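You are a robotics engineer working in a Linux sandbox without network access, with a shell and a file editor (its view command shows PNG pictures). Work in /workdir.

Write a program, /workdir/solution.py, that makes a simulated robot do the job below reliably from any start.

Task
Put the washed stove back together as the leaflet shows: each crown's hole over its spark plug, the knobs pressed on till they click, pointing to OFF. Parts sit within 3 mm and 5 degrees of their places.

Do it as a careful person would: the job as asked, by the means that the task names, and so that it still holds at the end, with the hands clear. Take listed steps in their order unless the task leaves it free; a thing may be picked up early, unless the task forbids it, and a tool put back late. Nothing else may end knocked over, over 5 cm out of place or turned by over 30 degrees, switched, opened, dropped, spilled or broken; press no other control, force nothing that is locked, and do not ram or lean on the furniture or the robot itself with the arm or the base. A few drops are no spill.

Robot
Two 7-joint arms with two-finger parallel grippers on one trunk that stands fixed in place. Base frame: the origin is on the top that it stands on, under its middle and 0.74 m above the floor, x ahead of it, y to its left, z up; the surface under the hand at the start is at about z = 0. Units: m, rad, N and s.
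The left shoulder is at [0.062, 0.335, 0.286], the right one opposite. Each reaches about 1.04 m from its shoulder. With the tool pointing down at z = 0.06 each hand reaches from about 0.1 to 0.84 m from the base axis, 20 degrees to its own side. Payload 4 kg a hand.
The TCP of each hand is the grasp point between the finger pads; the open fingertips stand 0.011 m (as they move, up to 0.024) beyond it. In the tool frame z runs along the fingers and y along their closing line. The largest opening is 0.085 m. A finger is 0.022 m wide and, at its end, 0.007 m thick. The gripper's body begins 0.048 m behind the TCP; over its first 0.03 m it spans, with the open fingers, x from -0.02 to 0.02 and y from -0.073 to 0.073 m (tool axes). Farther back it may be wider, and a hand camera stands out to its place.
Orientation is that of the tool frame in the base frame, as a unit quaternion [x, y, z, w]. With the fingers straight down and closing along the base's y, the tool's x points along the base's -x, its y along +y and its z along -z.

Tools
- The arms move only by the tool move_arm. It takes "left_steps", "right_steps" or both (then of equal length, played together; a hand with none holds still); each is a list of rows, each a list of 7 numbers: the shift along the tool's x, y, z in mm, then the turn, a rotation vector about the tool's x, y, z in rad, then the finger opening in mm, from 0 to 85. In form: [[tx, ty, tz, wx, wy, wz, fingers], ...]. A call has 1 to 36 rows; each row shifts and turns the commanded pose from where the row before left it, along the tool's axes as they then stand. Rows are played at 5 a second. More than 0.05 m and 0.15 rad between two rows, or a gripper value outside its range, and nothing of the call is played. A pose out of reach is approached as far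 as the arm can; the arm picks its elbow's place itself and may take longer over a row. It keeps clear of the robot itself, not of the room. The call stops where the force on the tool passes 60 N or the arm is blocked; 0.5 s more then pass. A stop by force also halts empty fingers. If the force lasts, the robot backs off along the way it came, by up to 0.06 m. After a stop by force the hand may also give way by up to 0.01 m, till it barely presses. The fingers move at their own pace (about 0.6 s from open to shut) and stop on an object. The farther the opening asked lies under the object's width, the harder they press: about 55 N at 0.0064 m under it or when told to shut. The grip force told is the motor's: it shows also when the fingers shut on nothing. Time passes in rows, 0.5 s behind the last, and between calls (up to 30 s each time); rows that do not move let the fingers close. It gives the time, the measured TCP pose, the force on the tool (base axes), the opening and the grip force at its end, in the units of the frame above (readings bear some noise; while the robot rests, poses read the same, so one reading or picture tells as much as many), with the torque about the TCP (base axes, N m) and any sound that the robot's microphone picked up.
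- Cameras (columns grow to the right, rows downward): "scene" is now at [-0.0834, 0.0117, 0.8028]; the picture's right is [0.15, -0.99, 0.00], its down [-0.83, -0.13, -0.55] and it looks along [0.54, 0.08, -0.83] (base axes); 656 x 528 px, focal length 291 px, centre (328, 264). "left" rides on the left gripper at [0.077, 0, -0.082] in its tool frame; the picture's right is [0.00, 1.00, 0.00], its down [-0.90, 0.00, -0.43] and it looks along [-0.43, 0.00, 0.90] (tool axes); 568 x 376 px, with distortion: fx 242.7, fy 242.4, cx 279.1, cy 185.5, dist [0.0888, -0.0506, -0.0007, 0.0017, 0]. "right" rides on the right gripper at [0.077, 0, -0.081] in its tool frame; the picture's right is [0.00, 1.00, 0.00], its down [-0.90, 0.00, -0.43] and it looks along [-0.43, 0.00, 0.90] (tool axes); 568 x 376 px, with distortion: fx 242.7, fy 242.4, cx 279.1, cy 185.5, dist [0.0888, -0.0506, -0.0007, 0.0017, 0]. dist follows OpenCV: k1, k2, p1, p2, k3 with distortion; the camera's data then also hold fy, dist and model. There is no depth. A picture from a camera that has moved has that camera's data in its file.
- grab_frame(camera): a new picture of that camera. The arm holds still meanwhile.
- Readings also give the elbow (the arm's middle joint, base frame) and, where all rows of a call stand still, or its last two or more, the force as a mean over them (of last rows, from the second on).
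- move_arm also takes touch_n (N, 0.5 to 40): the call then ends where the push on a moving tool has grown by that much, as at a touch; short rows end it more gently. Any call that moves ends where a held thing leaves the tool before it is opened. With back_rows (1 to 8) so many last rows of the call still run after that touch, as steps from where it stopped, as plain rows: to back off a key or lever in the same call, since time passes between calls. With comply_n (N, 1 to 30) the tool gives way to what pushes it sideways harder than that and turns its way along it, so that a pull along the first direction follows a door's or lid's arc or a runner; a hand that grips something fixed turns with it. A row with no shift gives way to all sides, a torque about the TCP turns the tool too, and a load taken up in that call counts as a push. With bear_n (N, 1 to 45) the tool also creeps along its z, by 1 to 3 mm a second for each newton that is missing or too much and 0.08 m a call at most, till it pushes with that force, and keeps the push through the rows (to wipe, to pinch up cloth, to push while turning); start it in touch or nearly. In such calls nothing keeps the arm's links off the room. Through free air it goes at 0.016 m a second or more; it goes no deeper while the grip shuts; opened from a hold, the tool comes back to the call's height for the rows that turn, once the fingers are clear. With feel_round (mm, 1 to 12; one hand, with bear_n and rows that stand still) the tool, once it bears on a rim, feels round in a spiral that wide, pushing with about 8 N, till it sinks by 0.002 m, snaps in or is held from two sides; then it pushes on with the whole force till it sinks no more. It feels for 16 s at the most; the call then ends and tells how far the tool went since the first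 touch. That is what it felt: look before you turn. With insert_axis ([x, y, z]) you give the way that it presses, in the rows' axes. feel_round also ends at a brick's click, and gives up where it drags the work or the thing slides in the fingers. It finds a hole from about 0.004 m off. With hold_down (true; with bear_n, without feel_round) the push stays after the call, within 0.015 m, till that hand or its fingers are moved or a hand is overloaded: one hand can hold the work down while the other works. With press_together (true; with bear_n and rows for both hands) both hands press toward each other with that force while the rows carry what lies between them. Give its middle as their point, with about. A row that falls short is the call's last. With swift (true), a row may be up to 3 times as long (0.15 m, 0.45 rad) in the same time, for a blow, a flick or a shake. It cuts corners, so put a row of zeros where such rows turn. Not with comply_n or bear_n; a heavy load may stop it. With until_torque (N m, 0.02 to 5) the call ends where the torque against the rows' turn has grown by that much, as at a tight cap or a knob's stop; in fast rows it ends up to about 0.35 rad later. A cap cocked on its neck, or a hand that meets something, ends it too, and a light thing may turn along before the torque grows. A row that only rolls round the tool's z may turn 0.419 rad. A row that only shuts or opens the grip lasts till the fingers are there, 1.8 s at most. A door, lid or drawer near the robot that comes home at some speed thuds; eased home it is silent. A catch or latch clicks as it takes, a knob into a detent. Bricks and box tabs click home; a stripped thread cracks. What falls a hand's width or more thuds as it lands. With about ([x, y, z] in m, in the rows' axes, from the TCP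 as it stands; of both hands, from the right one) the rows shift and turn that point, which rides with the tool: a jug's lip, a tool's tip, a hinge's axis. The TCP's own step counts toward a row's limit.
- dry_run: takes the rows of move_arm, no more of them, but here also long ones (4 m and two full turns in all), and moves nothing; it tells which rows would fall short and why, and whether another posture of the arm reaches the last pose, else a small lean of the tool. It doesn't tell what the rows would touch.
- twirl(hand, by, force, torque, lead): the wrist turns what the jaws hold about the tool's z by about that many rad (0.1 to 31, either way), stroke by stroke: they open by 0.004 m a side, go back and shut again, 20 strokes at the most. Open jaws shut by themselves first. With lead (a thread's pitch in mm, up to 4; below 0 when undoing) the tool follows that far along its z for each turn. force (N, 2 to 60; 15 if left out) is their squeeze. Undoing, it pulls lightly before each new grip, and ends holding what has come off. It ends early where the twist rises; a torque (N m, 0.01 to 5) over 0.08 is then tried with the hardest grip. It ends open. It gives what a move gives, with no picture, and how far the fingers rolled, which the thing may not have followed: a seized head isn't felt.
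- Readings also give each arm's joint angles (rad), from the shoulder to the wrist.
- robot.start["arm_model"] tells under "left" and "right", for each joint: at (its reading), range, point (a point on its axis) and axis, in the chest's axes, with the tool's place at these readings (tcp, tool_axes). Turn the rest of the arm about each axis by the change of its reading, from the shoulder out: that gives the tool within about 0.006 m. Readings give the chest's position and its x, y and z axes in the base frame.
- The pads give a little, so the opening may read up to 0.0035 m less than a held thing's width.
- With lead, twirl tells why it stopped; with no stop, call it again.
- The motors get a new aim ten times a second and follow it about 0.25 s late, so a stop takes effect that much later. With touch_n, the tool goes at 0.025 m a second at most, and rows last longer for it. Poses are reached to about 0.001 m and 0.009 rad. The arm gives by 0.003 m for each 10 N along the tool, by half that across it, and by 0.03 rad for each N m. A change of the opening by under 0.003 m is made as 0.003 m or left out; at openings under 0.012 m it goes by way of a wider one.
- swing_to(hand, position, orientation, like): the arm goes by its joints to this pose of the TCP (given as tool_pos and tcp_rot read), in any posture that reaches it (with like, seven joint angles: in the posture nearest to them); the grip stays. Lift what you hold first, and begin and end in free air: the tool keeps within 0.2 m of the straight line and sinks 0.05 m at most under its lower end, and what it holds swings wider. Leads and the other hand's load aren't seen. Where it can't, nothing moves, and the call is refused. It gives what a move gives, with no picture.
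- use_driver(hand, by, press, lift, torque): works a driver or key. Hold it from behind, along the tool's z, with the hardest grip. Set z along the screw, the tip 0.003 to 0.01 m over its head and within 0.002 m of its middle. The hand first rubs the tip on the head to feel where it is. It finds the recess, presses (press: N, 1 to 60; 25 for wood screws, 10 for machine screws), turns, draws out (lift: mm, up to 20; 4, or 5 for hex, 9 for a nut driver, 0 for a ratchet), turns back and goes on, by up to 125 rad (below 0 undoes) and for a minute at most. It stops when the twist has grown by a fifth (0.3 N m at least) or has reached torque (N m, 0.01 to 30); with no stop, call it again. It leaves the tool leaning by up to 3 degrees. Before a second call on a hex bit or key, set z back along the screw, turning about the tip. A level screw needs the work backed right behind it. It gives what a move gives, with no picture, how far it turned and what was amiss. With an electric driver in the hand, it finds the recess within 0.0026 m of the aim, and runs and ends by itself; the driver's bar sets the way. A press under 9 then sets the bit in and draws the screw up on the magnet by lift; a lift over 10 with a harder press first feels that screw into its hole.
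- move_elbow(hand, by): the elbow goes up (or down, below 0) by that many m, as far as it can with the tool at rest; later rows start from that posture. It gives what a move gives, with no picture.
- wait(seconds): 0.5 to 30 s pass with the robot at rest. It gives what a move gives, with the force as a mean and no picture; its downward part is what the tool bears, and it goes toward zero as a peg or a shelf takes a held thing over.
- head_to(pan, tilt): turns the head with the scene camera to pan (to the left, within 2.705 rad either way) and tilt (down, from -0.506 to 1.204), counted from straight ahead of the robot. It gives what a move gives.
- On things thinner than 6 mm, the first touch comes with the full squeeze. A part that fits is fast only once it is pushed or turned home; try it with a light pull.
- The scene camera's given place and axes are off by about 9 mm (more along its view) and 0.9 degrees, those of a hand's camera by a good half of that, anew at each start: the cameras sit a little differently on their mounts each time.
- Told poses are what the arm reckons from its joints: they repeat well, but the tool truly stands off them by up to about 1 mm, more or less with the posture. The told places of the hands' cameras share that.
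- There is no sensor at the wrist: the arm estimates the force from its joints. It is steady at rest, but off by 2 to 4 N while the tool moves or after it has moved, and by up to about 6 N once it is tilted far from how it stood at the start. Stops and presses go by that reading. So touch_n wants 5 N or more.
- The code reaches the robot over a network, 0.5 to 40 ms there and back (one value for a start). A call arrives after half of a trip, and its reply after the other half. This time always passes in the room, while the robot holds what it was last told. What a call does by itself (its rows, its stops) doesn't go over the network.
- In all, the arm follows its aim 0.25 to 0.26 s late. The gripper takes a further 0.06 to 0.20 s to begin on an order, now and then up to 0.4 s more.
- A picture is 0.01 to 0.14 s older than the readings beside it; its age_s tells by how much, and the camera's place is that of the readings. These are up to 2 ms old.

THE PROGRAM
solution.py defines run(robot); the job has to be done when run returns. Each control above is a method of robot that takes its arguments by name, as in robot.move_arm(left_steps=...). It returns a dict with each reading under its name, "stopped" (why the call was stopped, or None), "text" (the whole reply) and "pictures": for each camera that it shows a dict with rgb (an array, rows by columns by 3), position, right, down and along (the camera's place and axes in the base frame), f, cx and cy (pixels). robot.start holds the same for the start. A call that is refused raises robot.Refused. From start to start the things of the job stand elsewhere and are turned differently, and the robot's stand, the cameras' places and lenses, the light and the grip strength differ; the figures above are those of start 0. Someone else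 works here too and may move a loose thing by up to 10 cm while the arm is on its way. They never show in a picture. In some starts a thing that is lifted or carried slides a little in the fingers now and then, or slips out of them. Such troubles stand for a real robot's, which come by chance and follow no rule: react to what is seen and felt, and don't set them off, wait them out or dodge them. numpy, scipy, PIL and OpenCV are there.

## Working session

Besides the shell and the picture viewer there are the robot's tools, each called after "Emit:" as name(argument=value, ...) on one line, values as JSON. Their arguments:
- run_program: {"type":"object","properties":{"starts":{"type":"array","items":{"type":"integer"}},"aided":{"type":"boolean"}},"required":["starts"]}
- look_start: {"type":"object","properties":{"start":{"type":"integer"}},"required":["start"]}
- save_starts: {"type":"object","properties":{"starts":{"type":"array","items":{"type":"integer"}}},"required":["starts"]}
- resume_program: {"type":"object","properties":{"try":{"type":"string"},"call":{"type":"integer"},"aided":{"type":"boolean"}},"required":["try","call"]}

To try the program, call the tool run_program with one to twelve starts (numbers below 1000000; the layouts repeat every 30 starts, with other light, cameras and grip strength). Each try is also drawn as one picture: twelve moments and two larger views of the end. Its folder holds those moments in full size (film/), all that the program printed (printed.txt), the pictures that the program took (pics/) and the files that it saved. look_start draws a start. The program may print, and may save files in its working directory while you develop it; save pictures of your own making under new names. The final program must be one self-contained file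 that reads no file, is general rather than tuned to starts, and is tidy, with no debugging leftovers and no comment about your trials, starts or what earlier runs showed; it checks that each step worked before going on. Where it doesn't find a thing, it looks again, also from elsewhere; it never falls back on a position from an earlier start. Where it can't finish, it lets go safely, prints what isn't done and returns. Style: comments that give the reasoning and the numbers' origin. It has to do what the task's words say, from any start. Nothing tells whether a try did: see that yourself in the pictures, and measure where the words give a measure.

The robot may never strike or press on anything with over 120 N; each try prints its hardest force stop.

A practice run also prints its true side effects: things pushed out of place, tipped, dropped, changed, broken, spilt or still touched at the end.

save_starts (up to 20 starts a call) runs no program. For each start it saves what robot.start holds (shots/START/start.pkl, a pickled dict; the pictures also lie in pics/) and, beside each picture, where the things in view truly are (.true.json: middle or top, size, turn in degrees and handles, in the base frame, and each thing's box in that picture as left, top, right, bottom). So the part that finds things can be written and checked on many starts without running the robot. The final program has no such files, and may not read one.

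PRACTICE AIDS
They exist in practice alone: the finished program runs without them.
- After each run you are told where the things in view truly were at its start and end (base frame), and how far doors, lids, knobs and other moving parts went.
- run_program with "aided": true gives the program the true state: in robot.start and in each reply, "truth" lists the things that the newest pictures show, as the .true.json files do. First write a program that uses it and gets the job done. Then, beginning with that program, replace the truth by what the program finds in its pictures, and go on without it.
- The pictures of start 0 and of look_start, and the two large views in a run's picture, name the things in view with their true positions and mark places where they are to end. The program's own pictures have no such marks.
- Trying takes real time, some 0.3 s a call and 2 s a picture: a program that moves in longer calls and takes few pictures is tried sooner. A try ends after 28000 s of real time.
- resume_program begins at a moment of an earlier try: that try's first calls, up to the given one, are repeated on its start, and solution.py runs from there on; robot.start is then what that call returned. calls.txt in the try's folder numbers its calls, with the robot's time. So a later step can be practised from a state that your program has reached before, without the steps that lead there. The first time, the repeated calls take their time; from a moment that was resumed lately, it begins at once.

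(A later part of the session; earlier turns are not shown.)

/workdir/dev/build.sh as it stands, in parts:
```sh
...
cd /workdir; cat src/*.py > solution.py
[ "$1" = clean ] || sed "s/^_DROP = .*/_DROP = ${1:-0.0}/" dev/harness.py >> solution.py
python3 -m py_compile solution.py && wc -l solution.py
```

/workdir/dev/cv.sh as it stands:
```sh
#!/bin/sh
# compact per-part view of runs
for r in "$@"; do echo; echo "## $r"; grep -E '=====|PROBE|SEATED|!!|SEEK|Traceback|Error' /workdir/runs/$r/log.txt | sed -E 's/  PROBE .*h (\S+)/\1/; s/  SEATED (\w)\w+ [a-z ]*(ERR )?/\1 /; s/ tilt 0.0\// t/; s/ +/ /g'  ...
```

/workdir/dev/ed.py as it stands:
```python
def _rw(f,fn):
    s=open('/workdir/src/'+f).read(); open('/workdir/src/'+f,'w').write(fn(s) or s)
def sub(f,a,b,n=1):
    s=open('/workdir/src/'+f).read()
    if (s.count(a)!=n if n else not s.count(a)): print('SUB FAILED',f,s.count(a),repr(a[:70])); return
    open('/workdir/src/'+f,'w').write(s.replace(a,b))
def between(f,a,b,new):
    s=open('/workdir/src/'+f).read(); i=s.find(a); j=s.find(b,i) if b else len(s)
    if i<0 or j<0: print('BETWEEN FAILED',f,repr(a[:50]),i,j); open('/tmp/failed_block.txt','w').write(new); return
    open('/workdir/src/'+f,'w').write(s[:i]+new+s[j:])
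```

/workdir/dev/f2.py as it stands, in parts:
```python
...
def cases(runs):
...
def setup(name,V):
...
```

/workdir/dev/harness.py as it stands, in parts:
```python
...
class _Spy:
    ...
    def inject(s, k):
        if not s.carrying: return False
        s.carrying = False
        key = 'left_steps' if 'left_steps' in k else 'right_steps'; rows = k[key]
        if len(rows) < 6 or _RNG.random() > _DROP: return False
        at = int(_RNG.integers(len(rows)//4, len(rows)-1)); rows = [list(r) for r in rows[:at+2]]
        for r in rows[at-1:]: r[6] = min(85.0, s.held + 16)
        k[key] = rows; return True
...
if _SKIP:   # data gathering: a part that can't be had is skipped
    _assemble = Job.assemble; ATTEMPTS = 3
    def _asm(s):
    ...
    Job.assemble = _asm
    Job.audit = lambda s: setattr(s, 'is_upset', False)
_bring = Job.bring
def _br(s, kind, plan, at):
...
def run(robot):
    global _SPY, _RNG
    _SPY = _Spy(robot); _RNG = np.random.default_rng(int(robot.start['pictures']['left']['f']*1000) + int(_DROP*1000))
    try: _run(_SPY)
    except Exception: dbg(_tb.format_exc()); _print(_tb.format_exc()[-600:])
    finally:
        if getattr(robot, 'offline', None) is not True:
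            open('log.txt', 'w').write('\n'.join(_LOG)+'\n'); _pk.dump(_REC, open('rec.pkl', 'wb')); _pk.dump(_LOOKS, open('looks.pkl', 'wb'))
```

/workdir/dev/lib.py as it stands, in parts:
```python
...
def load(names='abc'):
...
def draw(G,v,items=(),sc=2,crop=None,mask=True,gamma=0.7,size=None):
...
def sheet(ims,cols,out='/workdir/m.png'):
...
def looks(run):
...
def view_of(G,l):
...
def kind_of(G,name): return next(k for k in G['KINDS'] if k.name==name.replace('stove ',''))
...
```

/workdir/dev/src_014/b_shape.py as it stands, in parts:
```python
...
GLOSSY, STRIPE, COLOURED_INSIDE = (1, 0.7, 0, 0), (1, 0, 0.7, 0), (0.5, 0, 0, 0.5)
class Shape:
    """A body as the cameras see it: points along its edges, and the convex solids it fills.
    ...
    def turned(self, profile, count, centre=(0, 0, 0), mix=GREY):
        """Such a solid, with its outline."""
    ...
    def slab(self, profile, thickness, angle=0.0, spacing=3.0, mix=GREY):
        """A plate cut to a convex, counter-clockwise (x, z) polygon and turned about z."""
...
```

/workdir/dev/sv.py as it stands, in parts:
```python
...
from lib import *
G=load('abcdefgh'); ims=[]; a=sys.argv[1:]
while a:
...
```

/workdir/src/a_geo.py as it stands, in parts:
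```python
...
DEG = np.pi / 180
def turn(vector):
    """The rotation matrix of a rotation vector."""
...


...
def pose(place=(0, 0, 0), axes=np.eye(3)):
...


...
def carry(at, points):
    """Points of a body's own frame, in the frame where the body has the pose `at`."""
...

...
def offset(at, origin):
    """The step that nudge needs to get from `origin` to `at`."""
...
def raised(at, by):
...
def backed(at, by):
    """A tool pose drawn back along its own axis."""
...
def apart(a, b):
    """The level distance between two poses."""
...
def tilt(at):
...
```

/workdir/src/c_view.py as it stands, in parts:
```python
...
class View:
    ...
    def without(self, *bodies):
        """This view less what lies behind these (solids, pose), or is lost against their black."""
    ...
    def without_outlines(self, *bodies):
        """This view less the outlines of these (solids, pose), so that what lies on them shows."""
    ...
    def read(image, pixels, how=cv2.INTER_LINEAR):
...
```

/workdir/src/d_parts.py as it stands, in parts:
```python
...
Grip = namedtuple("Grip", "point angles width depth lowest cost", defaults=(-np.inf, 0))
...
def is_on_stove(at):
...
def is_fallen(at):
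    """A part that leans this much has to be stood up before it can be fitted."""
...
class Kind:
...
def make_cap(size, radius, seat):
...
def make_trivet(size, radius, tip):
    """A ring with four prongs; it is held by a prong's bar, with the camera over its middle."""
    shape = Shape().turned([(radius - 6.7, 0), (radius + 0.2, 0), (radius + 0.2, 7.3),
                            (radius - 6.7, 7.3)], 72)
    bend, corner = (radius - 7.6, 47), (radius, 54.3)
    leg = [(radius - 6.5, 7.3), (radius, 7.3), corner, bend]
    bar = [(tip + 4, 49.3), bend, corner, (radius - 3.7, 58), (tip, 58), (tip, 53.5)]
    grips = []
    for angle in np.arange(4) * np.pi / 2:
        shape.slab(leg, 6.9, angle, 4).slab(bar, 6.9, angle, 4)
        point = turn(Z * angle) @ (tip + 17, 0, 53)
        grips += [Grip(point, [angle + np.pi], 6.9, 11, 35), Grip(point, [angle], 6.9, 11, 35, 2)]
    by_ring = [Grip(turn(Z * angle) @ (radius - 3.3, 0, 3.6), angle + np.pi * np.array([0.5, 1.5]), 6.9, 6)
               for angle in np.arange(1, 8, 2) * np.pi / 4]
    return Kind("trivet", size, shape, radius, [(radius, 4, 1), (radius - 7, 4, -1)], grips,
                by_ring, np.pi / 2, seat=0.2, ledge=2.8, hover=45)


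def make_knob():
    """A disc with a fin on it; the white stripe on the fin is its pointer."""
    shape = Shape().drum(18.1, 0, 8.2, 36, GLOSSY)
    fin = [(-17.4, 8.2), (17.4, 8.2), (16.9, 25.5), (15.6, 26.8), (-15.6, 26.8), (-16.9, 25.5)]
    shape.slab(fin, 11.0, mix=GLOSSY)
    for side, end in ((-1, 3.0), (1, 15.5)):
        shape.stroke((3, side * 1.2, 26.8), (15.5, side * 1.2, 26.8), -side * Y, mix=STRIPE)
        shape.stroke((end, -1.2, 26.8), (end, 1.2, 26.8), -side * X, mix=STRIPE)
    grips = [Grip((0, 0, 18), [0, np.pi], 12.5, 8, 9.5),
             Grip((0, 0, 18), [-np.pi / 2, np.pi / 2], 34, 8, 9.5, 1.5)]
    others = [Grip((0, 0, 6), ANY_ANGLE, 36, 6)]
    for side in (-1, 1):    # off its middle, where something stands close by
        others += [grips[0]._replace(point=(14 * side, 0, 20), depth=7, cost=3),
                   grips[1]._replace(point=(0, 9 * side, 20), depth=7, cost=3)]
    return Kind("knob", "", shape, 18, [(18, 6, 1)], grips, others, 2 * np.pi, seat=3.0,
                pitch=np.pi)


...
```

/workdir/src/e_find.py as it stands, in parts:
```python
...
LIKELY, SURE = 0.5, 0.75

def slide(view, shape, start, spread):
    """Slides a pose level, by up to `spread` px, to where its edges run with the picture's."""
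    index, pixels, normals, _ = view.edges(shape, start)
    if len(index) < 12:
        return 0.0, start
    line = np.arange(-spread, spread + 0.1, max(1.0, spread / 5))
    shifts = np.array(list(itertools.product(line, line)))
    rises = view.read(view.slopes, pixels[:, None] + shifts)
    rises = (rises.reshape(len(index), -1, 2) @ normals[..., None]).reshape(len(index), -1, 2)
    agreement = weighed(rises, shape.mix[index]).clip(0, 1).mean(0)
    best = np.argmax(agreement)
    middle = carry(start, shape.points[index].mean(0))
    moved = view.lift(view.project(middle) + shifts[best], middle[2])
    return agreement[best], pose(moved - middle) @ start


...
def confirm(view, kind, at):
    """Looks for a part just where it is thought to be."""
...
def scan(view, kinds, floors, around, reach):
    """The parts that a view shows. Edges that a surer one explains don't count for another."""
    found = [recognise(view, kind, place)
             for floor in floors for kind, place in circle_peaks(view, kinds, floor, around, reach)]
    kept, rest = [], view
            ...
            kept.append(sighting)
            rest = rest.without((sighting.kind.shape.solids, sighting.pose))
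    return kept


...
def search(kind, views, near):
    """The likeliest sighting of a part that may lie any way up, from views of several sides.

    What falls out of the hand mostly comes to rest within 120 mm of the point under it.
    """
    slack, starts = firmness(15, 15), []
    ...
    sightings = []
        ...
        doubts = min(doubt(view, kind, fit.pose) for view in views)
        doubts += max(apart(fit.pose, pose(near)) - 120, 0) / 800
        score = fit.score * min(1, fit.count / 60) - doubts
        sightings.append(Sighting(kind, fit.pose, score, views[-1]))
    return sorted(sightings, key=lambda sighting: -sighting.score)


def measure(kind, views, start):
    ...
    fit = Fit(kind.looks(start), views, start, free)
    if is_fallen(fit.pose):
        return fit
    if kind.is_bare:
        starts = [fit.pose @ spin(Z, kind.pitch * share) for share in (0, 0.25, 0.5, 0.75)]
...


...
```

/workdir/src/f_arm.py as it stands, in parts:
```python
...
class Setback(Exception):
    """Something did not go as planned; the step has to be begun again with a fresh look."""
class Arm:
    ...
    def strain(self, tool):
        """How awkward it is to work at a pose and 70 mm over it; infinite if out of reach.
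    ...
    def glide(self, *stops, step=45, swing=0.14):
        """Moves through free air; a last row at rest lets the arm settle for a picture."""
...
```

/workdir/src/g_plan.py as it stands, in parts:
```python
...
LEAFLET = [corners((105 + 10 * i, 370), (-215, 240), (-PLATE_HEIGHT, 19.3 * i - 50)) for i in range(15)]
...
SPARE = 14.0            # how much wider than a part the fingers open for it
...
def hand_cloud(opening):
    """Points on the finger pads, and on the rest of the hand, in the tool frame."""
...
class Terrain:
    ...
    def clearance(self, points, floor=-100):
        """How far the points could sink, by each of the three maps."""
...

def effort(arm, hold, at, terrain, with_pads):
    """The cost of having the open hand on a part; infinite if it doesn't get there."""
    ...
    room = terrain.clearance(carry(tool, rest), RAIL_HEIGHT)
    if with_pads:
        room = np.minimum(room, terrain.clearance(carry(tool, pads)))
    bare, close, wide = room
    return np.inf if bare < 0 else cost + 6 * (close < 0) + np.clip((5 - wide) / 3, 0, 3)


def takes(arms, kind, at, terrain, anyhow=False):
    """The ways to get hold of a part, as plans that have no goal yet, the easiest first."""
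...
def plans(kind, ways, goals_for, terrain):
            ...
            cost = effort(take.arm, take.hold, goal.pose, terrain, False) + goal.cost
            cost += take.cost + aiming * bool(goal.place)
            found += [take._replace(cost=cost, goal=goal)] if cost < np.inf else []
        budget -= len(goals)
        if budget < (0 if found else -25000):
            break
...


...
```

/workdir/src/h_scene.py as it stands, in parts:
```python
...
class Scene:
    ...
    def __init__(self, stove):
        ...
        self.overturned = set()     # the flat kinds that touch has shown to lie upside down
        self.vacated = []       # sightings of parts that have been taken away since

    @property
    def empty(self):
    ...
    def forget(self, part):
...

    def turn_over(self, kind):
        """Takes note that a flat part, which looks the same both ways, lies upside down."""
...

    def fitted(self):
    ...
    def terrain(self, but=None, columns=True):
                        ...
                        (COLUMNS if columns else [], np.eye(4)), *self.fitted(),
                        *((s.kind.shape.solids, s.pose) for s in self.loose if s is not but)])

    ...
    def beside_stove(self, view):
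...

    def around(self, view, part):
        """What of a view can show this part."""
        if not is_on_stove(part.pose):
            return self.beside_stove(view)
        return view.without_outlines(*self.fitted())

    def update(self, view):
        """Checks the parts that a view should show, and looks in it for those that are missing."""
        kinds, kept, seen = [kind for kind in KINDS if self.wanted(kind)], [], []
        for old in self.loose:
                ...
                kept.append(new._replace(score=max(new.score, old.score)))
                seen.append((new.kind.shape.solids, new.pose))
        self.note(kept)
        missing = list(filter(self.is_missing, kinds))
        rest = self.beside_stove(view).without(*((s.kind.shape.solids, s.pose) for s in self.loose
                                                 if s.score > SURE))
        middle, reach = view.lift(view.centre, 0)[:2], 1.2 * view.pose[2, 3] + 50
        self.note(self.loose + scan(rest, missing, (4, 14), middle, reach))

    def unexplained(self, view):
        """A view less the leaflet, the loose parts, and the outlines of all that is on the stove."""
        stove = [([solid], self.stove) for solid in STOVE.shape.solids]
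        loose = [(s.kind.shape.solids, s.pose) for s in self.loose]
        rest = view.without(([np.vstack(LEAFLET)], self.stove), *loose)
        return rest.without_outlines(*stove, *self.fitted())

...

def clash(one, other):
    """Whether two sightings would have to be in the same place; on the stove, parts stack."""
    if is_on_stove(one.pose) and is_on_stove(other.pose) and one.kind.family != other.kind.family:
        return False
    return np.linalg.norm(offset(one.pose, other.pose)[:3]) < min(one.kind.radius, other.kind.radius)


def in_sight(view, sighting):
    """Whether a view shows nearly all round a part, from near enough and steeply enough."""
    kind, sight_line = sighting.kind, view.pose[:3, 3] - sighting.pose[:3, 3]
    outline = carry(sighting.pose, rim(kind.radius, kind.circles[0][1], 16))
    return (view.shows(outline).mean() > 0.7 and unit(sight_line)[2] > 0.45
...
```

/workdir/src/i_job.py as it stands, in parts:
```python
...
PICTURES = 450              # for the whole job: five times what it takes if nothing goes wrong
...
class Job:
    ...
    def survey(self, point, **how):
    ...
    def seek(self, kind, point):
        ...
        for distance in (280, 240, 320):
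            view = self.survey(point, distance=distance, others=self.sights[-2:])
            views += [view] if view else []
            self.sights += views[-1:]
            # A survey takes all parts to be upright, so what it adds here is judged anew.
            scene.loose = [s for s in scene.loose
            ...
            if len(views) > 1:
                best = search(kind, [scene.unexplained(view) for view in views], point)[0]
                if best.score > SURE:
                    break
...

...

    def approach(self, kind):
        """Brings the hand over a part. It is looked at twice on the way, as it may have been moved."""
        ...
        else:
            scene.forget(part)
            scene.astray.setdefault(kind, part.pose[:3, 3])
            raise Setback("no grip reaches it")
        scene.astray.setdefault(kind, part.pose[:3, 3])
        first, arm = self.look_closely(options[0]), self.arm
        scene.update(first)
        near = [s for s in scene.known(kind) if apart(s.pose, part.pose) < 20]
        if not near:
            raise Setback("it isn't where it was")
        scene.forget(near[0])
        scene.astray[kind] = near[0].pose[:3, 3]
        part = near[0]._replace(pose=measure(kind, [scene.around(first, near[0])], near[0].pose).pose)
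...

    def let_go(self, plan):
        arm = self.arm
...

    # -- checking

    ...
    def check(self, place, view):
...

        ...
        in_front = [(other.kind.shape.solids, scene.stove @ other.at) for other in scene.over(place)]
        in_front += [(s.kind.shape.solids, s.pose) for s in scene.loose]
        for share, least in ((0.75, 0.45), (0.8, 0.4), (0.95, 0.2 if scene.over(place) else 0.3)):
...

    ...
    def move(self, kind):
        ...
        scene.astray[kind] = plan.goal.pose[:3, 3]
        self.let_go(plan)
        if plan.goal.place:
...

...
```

```bash
cd /workdir && cp -r src dev/src_016 && cd dev && python3 - <<'E'
from ed import *
# memory
sub('i_job.py',"""            view = self.survey(point, distance=distance, others=self.sights[-2:])
            views += [view] if view else []
            self.sights += views[-1:]
""","""            view = self.survey(point, distance=distance, others=self.sights)
            if view:
                views, self.sights = [*views, view], [*self.sights[-1:], view]
""")
sub('i_job.py',"""                best = search(kind, [scene.unexplained(view) for view in views], point)[0]
""","""                found = search(kind, [scene.unexplained(view) for view in views], point)
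                best = max(map(scene.discounted, found), key=lambda sighting: sighting.score)
""")
sub('i_job.py',"""            scene.forget(part)
            scene.astray.setdefault(kind, part.pose[:3, 3])
            raise Setback("no grip reaches it")
""","""            scene.forget(part)
            scene.astray.setdefault(kind, part.pose[:3, 3])
            scene.letdowns.append(part.pose)
            raise Setback("no grip reaches it")
""")
sub('i_job.py',"""        if not near:
            raise Setback("it isn't where it was")
""","""        if not near:
            scene.letdowns.append(part.pose)
            raise Setback("it isn't where it was")
""")
sub('h_scene.py',"""        self.vacated = []       # sightings of parts that have been taken away since
""","""        self.vacated = []       # sightings of parts that have been taken away since
        self.letdowns = []      # the poses of sightings that came to nothing
""")
sub('h_scene.py',"""    def turn_over(self, kind):""","""    def discounted(self, sighting):
        \"\"\"A sighting, made less sure by each like one that came to nothing.\"\"\"
        count = sum(apart(sighting.pose, at) < 15 and abs(tilt(sighting.pose) - tilt(at)) < 15 * DEG
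                    for at in self.letdowns)
        return sighting._replace(score=sighting.score - 0.08 * count)

    def turn_over(self, kind):""")
between('h_scene.py',"    def around(self, view, part):","    def update(","""    def around(self, view, part):
        \"\"\"What of a view can show this part.\"\"\"
        others = [body(s) for s in self.loose
                  if s is not part and s.score > SURE and apart(s.pose, part.pose) < 150]
        if is_on_stove(part.pose):
            return view.without_outlines(*self.fitted(), *others)
        return self.beside_stove(view).without(*others)

""")
sub('h_scene.py',"seen.append((new.kind.shape.solids, new.pose))","seen.append(body(new))")
sub('h_scene.py',"""        rest = self.beside_stove(view).without(*((s.kind.shape.solids, s.pose) for s in self.loose
                                                 if s.score > SURE))
""","""        rest = self.beside_stove(view).without(*(body(s) for s in self.loose if s.score > SURE))
""")
sub('h_scene.py',"""        loose = [(s.kind.shape.solids, s.pose) for s in self.loose]
        rest = view.without(([np.vstack(LEAFLET)], self.stove), *loose)
""","""        rest = view.without(([np.vstack(LEAFLET)], self.stove), *map(body, self.loose))
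""")
sub('h_scene.py',"*((s.kind.shape.solids, s.pose) for s in self.loose if s is not but)","*(body(s) for s in self.loose if s is not but)")
sub('i_job.py',"in_front += [(s.kind.shape.solids, s.pose) for s in scene.loose]","in_front += map(body, scene.loose)")
sub('e_find.py',"rest = rest.without((sighting.kind.shape.solids, sighting.pose))","rest = rest.without(body(sighting))")
sub('e_find.py',"""def slide(view, shape, start, spread):""","""def body(sighting):
    return sighting.kind.shape.solids, sighting.pose


def slide(view, shape, start, spread):""")
between('h_scene.py',"def clash(one, other):","def in_sight(","""def clash(one, other):
    \"\"\"Whether two sightings are of one thing. Of parts in a pile, each has edges of its own.\"\"\"
    if np.linalg.norm(offset(one.pose, other.pose)[:3]) > min(one.kind.radius, other.kind.radius):
        return False
    if is_on_stove(one.pose) and is_on_stove(other.pose) and one.kind.family != other.kind.family:
        return False
    return (one.kind is other.kind
            or confirm(one.view.without(body(other)), one.kind, one.pose).score < LIKELY)


""")
# release
between('i_job.py',"    def let_go(self, plan):","    # -- checking","""    def let_go(self, kind, plan):
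        \"\"\"A part that is let go at a slant tips toward the hand; rising would throw it back.\"\"\"
        arm = self.arm
        arm.grip(plan.hold.width + SPARE)
        if is_fallen(plan.goal.pose):
            arm.glide(drawn_out(kind, arm.tool), step=10)
        else:
            arm.glide(raised(backed(arm.tool, 20), 30), step=20)

""")
sub('i_job.py',"self.let_go(plan)","self.let_go(kind, plan)")
sub('g_plan.py',"""def effort(arm, hold, at, terrain, with_pads):""","""def drawn_out(kind, tool):
    \"\"\"The tool pose in which the fingers are clear of a part that tips toward them.\"\"\"
    return backed(tool, 1.3 * kind.radius + 15)


def effort(arm, hold, at, terrain, with_pads):""")
sub('g_plan.py',"""            cost += take.cost + aiming * bool(goal.place)
""","""            cost += take.cost + aiming * bool(goal.place)
            if cost < np.inf and is_fallen(goal.pose):
                cost += take.arm.strain(drawn_out(kind, goal.pose @ take.hold.tool)) / 2
""")
sub('g_plan.py',"""    if with_pads:
        room = np.minimum(room, terrain.clearance(carry(tool, pads)))
    bare, close, wide = room
""","""    if with_pads:
        # The pads come down by touch, so heights may be off. Shut, they must catch nothing else.
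        room = np.minimum(room, terrain.clearance(carry(tool, pads)) + 2.5)
        shut = hand_cloud(round(hold.width - 3))[0]
        room[0] = min(room[0], terrain.clearance(carry(tool, shut))[0] + 2.5)
    bare, close, wide = room
""")
between('d_parts.py',"    grips = []\n    for angle in np.arange(4) * np.pi / 2:","def make_knob","""    grips, others = [], []
    for angle in np.arange(4) * np.pi / 2:
        shape.slab(leg, 6.9, angle, 4).slab(bar, 6.9, angle, 4)
        grip = Grip(turn(Z * angle) @ (tip + 17, 0, 53), [angle + np.pi], 6.9, 11, 35)
        grips += [grip, grip._replace(angles=[angle], cost=2)]
        # By the top of a bar, where it lies on another trivet, or by the ring between two legs.
        between = angle + np.pi / 4
        others += [grip._replace(angles=[angle, angle + np.pi], depth=2, cost=4),
                   Grip(turn(Z * between) @ (radius - 3.3, 0, 3.6),
                        [between - np.pi / 2, between + np.pi / 2], 6.9, 6)]
    return Kind("trivet", size, shape, radius, [(radius, 4, 1), (radius - 7, 4, -1)], grips,
                others, np.pi / 2, seat=0.2, ledge=2.8, hover=45)


""")
# flat parts
sub('e_find.py',"""        doubts += max(apart(fit.pose, pose(near)) - 120, 0) / 800
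""","""        doubts += max(apart(fit.pose, pose(near)) - 120, 0) / 800
        doubts += kind.is_flat * (tilt(fit.pose) / 2.2) ** 2
""")
sub('e_find.py',"""    What falls out of the hand mostly comes to rest within 120 mm of the point under it.
""","""    What falls out of the hand mostly comes to rest within 120 mm of the point under it, and a
    flat part seldom at a steep slant.
""")
sub('e_find.py',"""    if is_fallen(fit.pose):
        return fit
    if kind.is_bare:""","""    if is_fallen(fit.pose) and (not kind.is_flat or tilt(fit.pose) > 90 * DEG):
        return fit
    if kind.is_bare:""")
s=open('harness.py').read()
s=s.replace("int(robot.start['pictures']['left']['f']*1000) + int(_DROP*1000)","int(robot.start['pictures']['left']['rgb'].sum())")
s=s.replace("at = int(_RNG.integers(len(rows)//4, len(rows)-1))","at = int(_RNG.integers(min(6, len(rows)-2), min(len(rows)-1, 19)))")
s=s.replace("ATTEMPTS = 3","ATTEMPTS = 7; PICTURES = 9999").replace("    Job.audit = lambda s: setattr(s, 'is_upset', False)\n","")
open('harness.py','w').write(s)
E
grep -n "_SKIP" harness.py | cut -c1-150; export OMP_NUM_THREADS=1; python3 f2.py 016_start61,016_start72,016_start63,016_start69,016_start76,016_start66 'centre|ring'
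```

```text
92:_SKIP = _DROP > 0.45
93:if _SKIP:   # data gathering: a part that can't be had is skipped
105:    _SPY.carrying = bool(plan.goal.place) and at is plan.goal.pose and (plan.goal.place not in _DROPPED or not _SKIP); _DROPPED.append(plan.goal.p
BAD start61 101 centre cap z0.106 t0 | good None | bad 0.51 e2 t32 3s
BAD start72 117 centre cap z0.106 t0 | good None | bad 0.68 e2 t24 3s
ok  start63 101 centre cap z0.106 t0 | good 0.48 e7.6/7 | bad 0.43 e8 t15 3s
BAD start69 101 centre cap z0.106 t0 | good 0.51 e6.4/4 | bad 0.52 e5 t22 3s
ok  start76 104 ring z0.012 t180 | good 0.87 e2.6/2 | bad 0.44 e239 t86 2s
ok  start76 143 centre cap z0.003 t180 | good 0.77 e0.9/2 | bad 0.34 e197 t39 3s
ok  start76 184 centre cap z0.106 t174 | good 0.84 e1.2/7 | bad 0.73 e1 t21 2s
BAD start76 207 centre cap z0.106 t180 | good 0.40 e6.6/9 | bad 0.48 e380 t31 3s
ok  start66 102 ring z0.012 t180 | good 0.89 e1.3/1 | bad 0.29 e206 t84 2s
ok  start66 177 ring z0.018 t173 | good 0.95 e1.3/1 | bad 0.09 e44 t55 2s
ok  start66 192 ring z0.019 t180 | good 0.98 e1.3/0 | bad 0.17 e37 t41 2s
ok  start66 207 ring z0.012 t180 | good 0.99 e1.7/1 | bad 0.28 e18 t22 2s
```

```bash
cd /workdir/dev && export OMP_NUM_THREADS=1 && python3 - <<'E'
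from lib import *
import f2
G=f2.G; pose=G['pose']
ims=[]
for run,n,name,V in f2.cases(['016_start61','016_start63','016_start69','016_start72']):
    if 'centre' not in name: continue
    k,sc,views,t=f2.setup(name,V)
    for v in views:
        u=sc.unexplained(v); c=np.array(t['centre'])*1000
        ims.append(draw(G,u,[(k.whole,pose(c-(0,0,3.2)))],crop=(c,45),size=230,gamma=.45))
sheet(ims,6)
E
```

```text
(no output)
```

View /workdir/m.png

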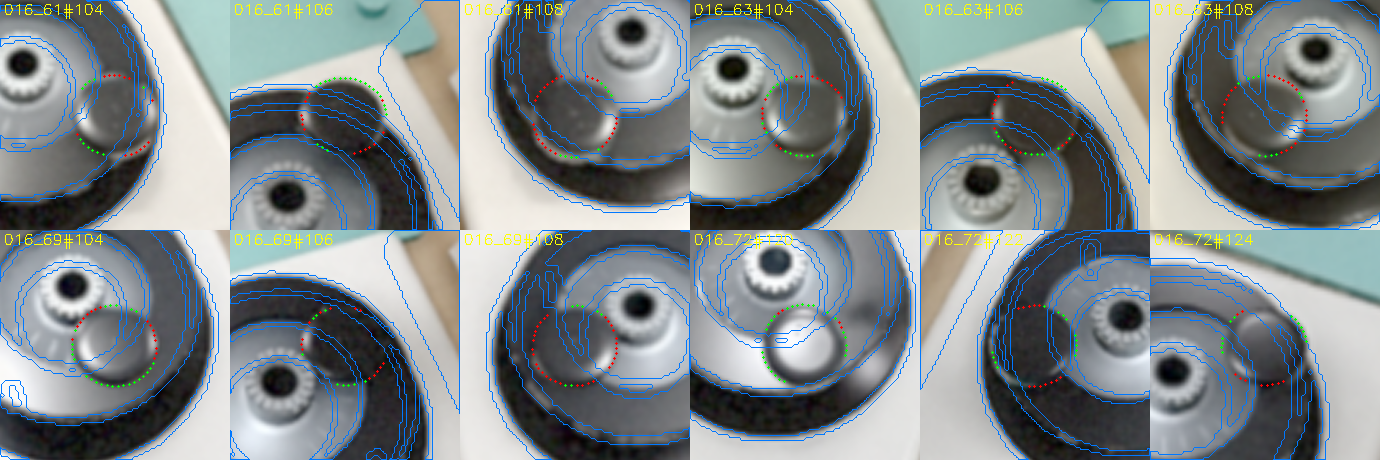

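```bash
cd /workdir/dev && export OMP_NUM_THREADS=1 && python3 - <<'E'
from ed import *
between('d_parts.py',"def make_cap(","def make_trivet","""def make_cap(size, radius, seat):
    \"\"\"A shallow dome. On the black ring, its highlight makes it the brighter of the two.\"\"\"
    profile = [(0, 1.2), (radius, 1.2), (radius - 0.5, 4.9), (0, 6.5)]
    grip = Grip((0, 0, 3), [0], 2 * radius, 5, -4.5)
    return Kind("cap", size, Shape().turned(profile, 48), radius, [(radius, 3, 1)], [grip], [], 0,
                seat, ledge=1.7, whole=Shape().turned(profile, 48, mix=STRIPE))


""")
E
python3 f2.py 016_start61,016_start72,016_start63,016_start69,016_start76,014_start0,014_start9,014_start12 'cap'
```

```text
BAD start61 101 centre cap z0.106 t0 | good None | bad 0.67 e2 t16 3s
ok  start61 163 small cap z0.018 t0 | good 0.98 e1.0/0 | bad 0.55 e7 t21 2s
ok  start61 184 small cap z0.084 t35 | good 0.84 e1.5/2 | bad 0.46 e45 t29 2s
ok  start61 203 small cap z0.072 t7 | good 0.82 e1.1/1 | bad 0.43 e15 t9 3s
ok  start61 230 small cap z0.084 t36 | good 0.84 e1.4/2 | bad 0.60 e5 t20 2s
ok  start72 117 centre cap z0.106 t0 | good 0.74 e0.9/13 | bad 0.74 e1 t16 3s
ok  start72 162 small cap z0.018 t0 | good 0.97 e0.5/2 | bad 0.71 e2 t32 2s
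ok  start72 185 small cap z0.084 t36 | good 0.82 e0.6/2 | bad 0.54 e9 t25 2s
ok  start72 217 small cap z0.069 t0 | good 0.96 e1.5/1 | bad 0.55 e2 t18 2s
ok  start63 101 centre cap z0.106 t0 | good 0.59 e0.4/1 | bad 0.51 e9 t21 3s
ok  start69 101 centre cap z0.106 t0 | good 0.62 e1.2/9 | bad 0.55 e29 t29 3s
ok  start69 222 small cap z0.018 t0 | good 0.97 e0.5/1 | bad 0.57 e7 t23 2s
ok  start69 244 small cap z0.084 t35 | good 0.82 e0.4/2 | bad 0.55 e10 t29 2s
ok  start69 278 small cap z0.069 t0 | good 0.97 e0.3/1 | bad 0.46 e17 t10 2s
ok  start76 143 centre cap z0.003 t180 | good 0.77 e0.9/2 | bad 0.50 e132 t17 3s
ok  start76 184 centre cap z0.106 t174 | good 0.85 e1.2/7 | bad 0.73 e1 t21 2s
BAD start76 207 centre cap z0.106 t180 | good None | bad 0.48 e380 t31 3s
ok  start0 159 centre cap z0.011 t180 | good 0.88 e1.3/3 | bad 0.45 e231 t13 3s
ok  start9 209 centre cap z0.009 t22 | good 0.76 e1.2/3 | bad 0.55 e165 t19 2s
BAD start12 190 centre cap z0.011 t180 | good None | bad 0.83 e1 t25 2s
```

```bash
cd /workdir && for r in 63 69; do grep -E 'PLAN|=====|!!|MEASURE centre|SEEK|INHAND centre|PROBE' runs/016_start$r/log.txt | sed -n '/centre cap: it slipped/,$p' | cut -c1-170 | grep -B12 -m1 "doesn't go"; done; grep -E 'PLAN|=====|!!|MEASURE centre|SEEK|INHAND centre|PROBE' runs/016_start76/log.txt | sed -n '/centre cap: it slipped/,$p' | cut -c1-150 | grep -v PROBE | head -40
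```

```text
  PLAN centre cap 0 []
!! centre cap: no grip reaches it
===== centre cap t315.8
  SEEK centre cap [409.1 225.4  94.3] -> [('[423.4 237.7 96.4 h1.6 t12.5]', np.float64(0.57), 'ERR [-2.3 -0.5 -6.4] dh 0.0 tilt 12.5/0')] TRUE [425. 238. 106.] h-176.0 t0
  PLAN centre cap 20 c6.5 left pitch -16 w33.2 roll 30->-6 goal [396.4 216.1 108.6 h-27.0 t0.0] 
  MEASURE centre cap 1 [423.5 237.5 98.2 h5.6 t11.1] s0.81 n45 ERR [-1.7 -1.1 -4.7] dh 0.0 tilt 11.1/0 from (-0.4 0.9 0.9 | 5.5 5.9 2.3)
  PLAN centre cap 174 c5.7 left pitch -8 w33.2 roll 84->-7 goal [396.4 216.1 108.6 h-27.0 t0.0] 
  MEASURE centre cap 2 [423.7 238.1 99.2 h65.8 t11.7] s0.73 n92 ERR [-1.5 -0.5 -3.6] dh 0.0 tilt 11.7/0 from (0.2 0.6 1.0 | 0.9 0.7 0.3)
  INHAND centre cap (2.7 -0.0 -0.7 | -0.1 -9.3 -0.0) s0.94 n32 ERR [-1.5  0.6 -0. ] dh -0.0 tilt 9.3/12
  INHAND centre cap (1.1 -0.1 4.2 | 0.0 -4.4 -0.0) s0.70 n36 ERR [-2.8  1.  -5.1] dh 0.0 tilt 4.6/3
  INHAND centre cap (2.7 0.0 -0.6 | -0.1 -9.3 -0.0) s0.89 n32 ERR [-0.9 -0.1 -1. ] dh -0.0 tilt 4.6/7
  INHAND centre cap (0.9 -0.0 4.5 | -0.1 -4.6 0.0) s0.72 n36 ERR [-3.1  1.3 -6.3] dh -0.0 tilt 4.4/3
!! centre cap: it doesn't go into its place
!! centre cap: it slipped out of the fingers
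===== centre cap t244.9
  SEEK centre cap [518.5 344.7   0. ] -> [('[380.8 312.8 0.1 h0.0 t2.6]', np.float64(0.96), 'ERR [-0.1 -0.1  0.3] dh -0.0 tilt 2.6/180')] TRUE [381. 3
  PLAN centre cap 0 []
!! centre cap: no grip reaches it
===== centre cap t254.6
  SEEK centre cap [518.5 344.7   0. ] -> [('[380.9 313.3 0.2 h-2.0 t2.2]', np.float64(0.71), 'ERR [-0.   0.4  0.5] dh 0.0 tilt 2.2/180')] TRUE [381. 3
  PLAN centre cap 0 []
!! centre cap: no grip reaches it
===== centre cap t268.8
  SEEK centre cap [518.5 344.7   0. ] -> [('[380.9 313.4 0.3 h-12.4 t2.3]', np.float64(0.71), 'ERR [0.  0.4 0.6] dh 0.0 tilt 2.3/180')] TRUE [381. 313
  PLAN centre cap 132 c18.3 left pitch -32 w33.2 roll 68->4 goal [398.7 213.5 108.6 h-14.1 t0.1] 
  MEASURE centre cap 1 [381.7 312.3 -0.5 h-11.0 t0.0] s0.60 n48 ERR [ 0.7 -0.7 -0.3] dh -0.0 tilt 0.0/180 from (0.9 -0.7 -1.5 | 2.6 -0.9 0.1)
  PLAN centre cap 111 c18.6 left pitch 48 w33.2 roll -122->-98 goal [284.0 20.1 65.8 h-120.0 t8.0] STOPOVER
  MEASURE centre cap 2 [381.0 312.6 0.3 h-86.0 t0.0] s0.65 n96 ERR [-0.  -0.4  0.5] dh 0.0 tilt 0.0/180 from (-0.8 0.3 0.8 | -0.0 -0.0 -0.0)
===== centre cap t315.8
  PLAN centre cap 336 c1.8 left pitch 0 w33.2 roll -59->6 goal [398.7 213.5 108.6 h-14.1 t0.1] 
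  MEASURE centre cap 1 [284.6 21.4 65.7 h-121.3 t0.0] s0.96 n48 ERR [-0.4  0.4 -0.1] dh -0.0 tilt 0.0/180 from (-0.1 -1.0 1.1 | -4.8 3.7 0.0)
  PLAN centre cap 194 c1.3 left pitch 0 w33.2 roll -7->6 goal [398.7 213.5 108.6 h-14.1 t0.1] 
  MEASURE centre cap 2 [283.9 22.1 64.7 h-61.3 t0.0] s0.96 n96 ERR [-1.1  1.1 -1. ] dh 0.0 tilt 0.0/180 from (-0.7 0.7 -1.0 | -0.0 -0.0 0.0)
!! centre cap: it slipped out of the fingers
  SEEK centre cap [399.5 213.4 110.6] -> [('[391.6 177.7 103.3 h0.7 t12.5]', np.float64(0.85), 'ERR [1.1 0.2 0.4] dh 0.0 tilt 12.5/174')] TRUE [391. 1
===== AUDIT t339.9
===== centre cap t351.0
  PLAN centre cap 336 c3.2 left pitch -8 w33.2 roll -83->5 goal [398.7 213.5 108.6 h-14.1 t0.1] 
  MEASURE centre cap 1 [392.1 178.7 100.2 h2.0 t0.0] s0.53 n40 ERR [ 1.1  0.7 -2.6] dh 0.0 tilt 0.0/174 from (0.5 0.8 -3.3 | 9.7 -7.0 0.4)
  PLAN centre cap 194 c2.3 left pitch 0 w33.2 roll -63->6 goal [398.7 213.5 108.6 h-14.1 t0.1] 
  MEASURE centre cap 2 [392.0 179.0 101.2 h-87.9 t9.0] s0.54 n88 ERR [ 1.4  1.3 -1.6] dh 0.0 tilt 9.0/174 from (-0.1 0.3 1.0 | -5.8 6.9 0.0)
!! centre cap: it slipped out of the fingers
  SEEK centre cap [393.3 187.   94.3] -> [('[349.1 552.2 14.3 h-24.7 t31.1]', np.float64(0.58), 'ERR [-30.7 367.8 -88.9] dh -0.0 tilt 31.1/180')] TRUE
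===== AUDIT t377.6
!! ring: it has been shifted
===== ring t395.2
  PLAN ring 631 c9.3 left pitch 0 w21.1 roll -3->-2 goal [398.7 213.5 95.2 h-29.1 t0.1] 
  PLAN ring 384 c3.3 left pitch 0 w21.1 roll -17->-2 goal [398.7 213.5 95.2 h-29.1 t0.1] 
!! ring: the fingers met something on the way down
===== ring t404.7
  SEEK ring [396.4 211.9  97.1] -> [('[495.0 175.0 72.5 h7.0 t90.5]', np.float64(0.97), 'ERR [ 95.  -37.  -28.6] dh 0.0 tilt 90.5/180')] TRUE [396. 21
  PLAN ring 0 []
!! ring: no grip reaches it
```

```bash
cd /workdir && W=250 dev/cv.sh 016_start76 | head -12; grep -h -E '=====|PROBE|SEATED' runs/01[56]_*/log.txt | sed -E 's/  PROBE .*h (\S+)/\1/; s/  SEATED (\w)\w+ [a-z ]*(ERR )?/\1 /; s/ +/ /g' | tr '\n' ' ' | sed 's/=====/\n/g' | grep -E '^ ring' | sed -E 's/dh.*//' | cut -c1-140
```

```text
## 016_start76

 medium crown t66.3 -0.64 T [-0.6 -0.5 -1. ] dh -0.1 t0 
 small crown t87.9 -0.12 T [ 0.5 0.5 -1. ] dh -0.1 t0 
 large crown t113.1 !! large crown: it slipped out of the fingers 
 large crown t130.1  SEEK large crown [355.5 406. 0. ] -> [('[354.9 407.4 8.8 h-0.0 t1.0]', np.float64(0.71), 'ERR [0.2 0.3 0.8] dh 23.0 tilt 1.0/0')] TRUE [355. 407. 27.] h-23.0 t0 1.14 T [ 0.5 -0.5 -0.8] dh -0.1 t0 
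 ring t166.7 !! ring: it slipped out of the fingers  SEEK ring [403.2 238. 94.3] -> [('[502.3 201.8 112.1 h7.7 t85.8]', np.float64(0.93), 'ERR [ 95.3 -194.3 100.4] dh -0.0 tilt 85.8/180')] TRUE [403. 396. 12.] h150.0 t180 
 AUDIT t188.0 T [ 0.5 -0.5 -0.8] dh -0.1 t0 T [ 0.5 0.5 -1. ] dh -0.1 t0 T [-0.7 -0.5 -1. ] dh -0.1 t0 
 ring t196.7 !! ring: no grip reaches it 
 ring t196.7  SEEK ring [403.2 238. 94.3] -> [('[403.0 396.2 8.2 h9.0 t2.1]', np.float64(0.86), 'ERR [-0.1 0.1 0.2] dh 0.0 tilt 2.1/180')] TRUE [403. 396. 12.] h150.0 t180 2.85 1.55 T [ 0.5 0.5 -2.1] dh 0.0 t180 
 centre cap t229.8 !! centre cap: it slipped out of the fingers 
 ring t135.2 2.00 0.50 T [ 1.4 -0.5 -0.1] 
 ring t144.1 2.17 0.27 T [-0.4 -0.1 -0.1] 
 ring t135.6 
 ring t166.6 0.96 0.26 -0.04 -0.04 -0.24 T [ 0. -0.2 -0.1] 
 ring t129.9 0.87 -0.33 T [-0.3 0.2 -0.1] 
 ring t133.2 2.06 0.16 T [ 1.1 1.2 -0.1] 
 ring t132.7 2.15 0.25 T [ 0.3 0.5 -0.1] 
 ring t138.8 1.83 1.23 1.33 1.23 1.33 1.43 1.53 2.23 1.73 1.23 1.63 2.33 2.33 2.03 1.23 T [-0.4 0.4 -0.1] 
 ring t130.6 0.95 0.25 0.35 0.05 -0.25 T [ 0.5 -1.8 -0.1] 
 ring t149.3 2.54 0.04 T [ 1.2 0.2 -0.1] 
 ring t135.3 4.53 3.03 T [ 0.5 -1.1 -0.1] 
 ring t144.2 1.84 0.14 T [ 0.1 -1. -0.1] 
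 ring t133.7 1.49 -0.01 T [-0.9 0.6 -0.1] 
 ring t131.2 1.82 -0.28 T [-1.1 0.5 -0.1] 
 ring t157.8 
 ring t189.4 2.17 1.87 1.87 2.17 1.67 1.87 1.87 1.77 1.87 1.67 1.87 1.97 1.77 2.07 
 ring t266.3 
 ring t291.4 
 ring t316.3 
 ring t338.1 
 ring t362.7 1.92 2.02 2.12 1.92 2.22 2.22 1.72 2.12 1.82 2.02 2.12 1.82 1.82 1.92 
 ring t451.1 
 ring t476.8 1.83 2.13 1.93 1.73 1.73 1.83 1.93 1.73 1.83 1.63 1.73 1.63 1.63 1.53 
 ring t566.0 
 ring t136.9 2.05 0.25 T [-0.7 -0.6 -0.1] 
 ring t165.7 1.06 -0.04 0.56 1.16 0.06 T [-0.6 -1. -0.1] 
 ring t166.7 
 ring t196.7 
 ring t196.7 2.85 1.55 T [ 0.5 0.5 -2.1] 
 ring t395.2 
 ring t404.7 
 ring t411.2 
 ring t423.0 
 ring t432.6 
 ring t444.6 
 ring t456.4 
 ring t466.5 
```

```bash
cd /workdir/dev && export OMP_NUM_THREADS=1 && python3 - <<'E'
from lib import *
G=load('abcdefgh'); ims=[]
def grab(run,name,flipped,n,st='approach'):
    k=kind_of(G,name); got=0
    for l in looks(run):
        if l['stack'][0]==st and l['kind']==name and got<n:
            T=[t for t in l['truth'] if t['name'].replace('stove ','')==name]
            if T and (T[0]['tilt']>90)==flipped:
                v=view_of(G,l); v.name+=' t%d'%T[0]['tilt']; got+=1
                ims.append(draw(G,v,[],crop=(np.array(T[0]['centre'])*1000,k.radius*1.25),size=230,gamma=.45,mask=False))
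grab('016_start66','ring',False,1); grab('016_start76','ring',False,1);grab('016_start61','ring',False,1);grab('016_start66','centre cap',False,1); grab('016_start76','centre cap',False,1);grab('014_start0','centre cap',False,1);grab('014_start12','centre cap',False,1)
grab('016_start66','ring',True,3); grab('016_start76','ring',True,1); grab('016_start76','centre cap',True,2);grab('014_start0','centre cap',True,1);grab('014_start12','centre cap',True,1)
sheet(ims,6)
E
```

```text
(no output)
```

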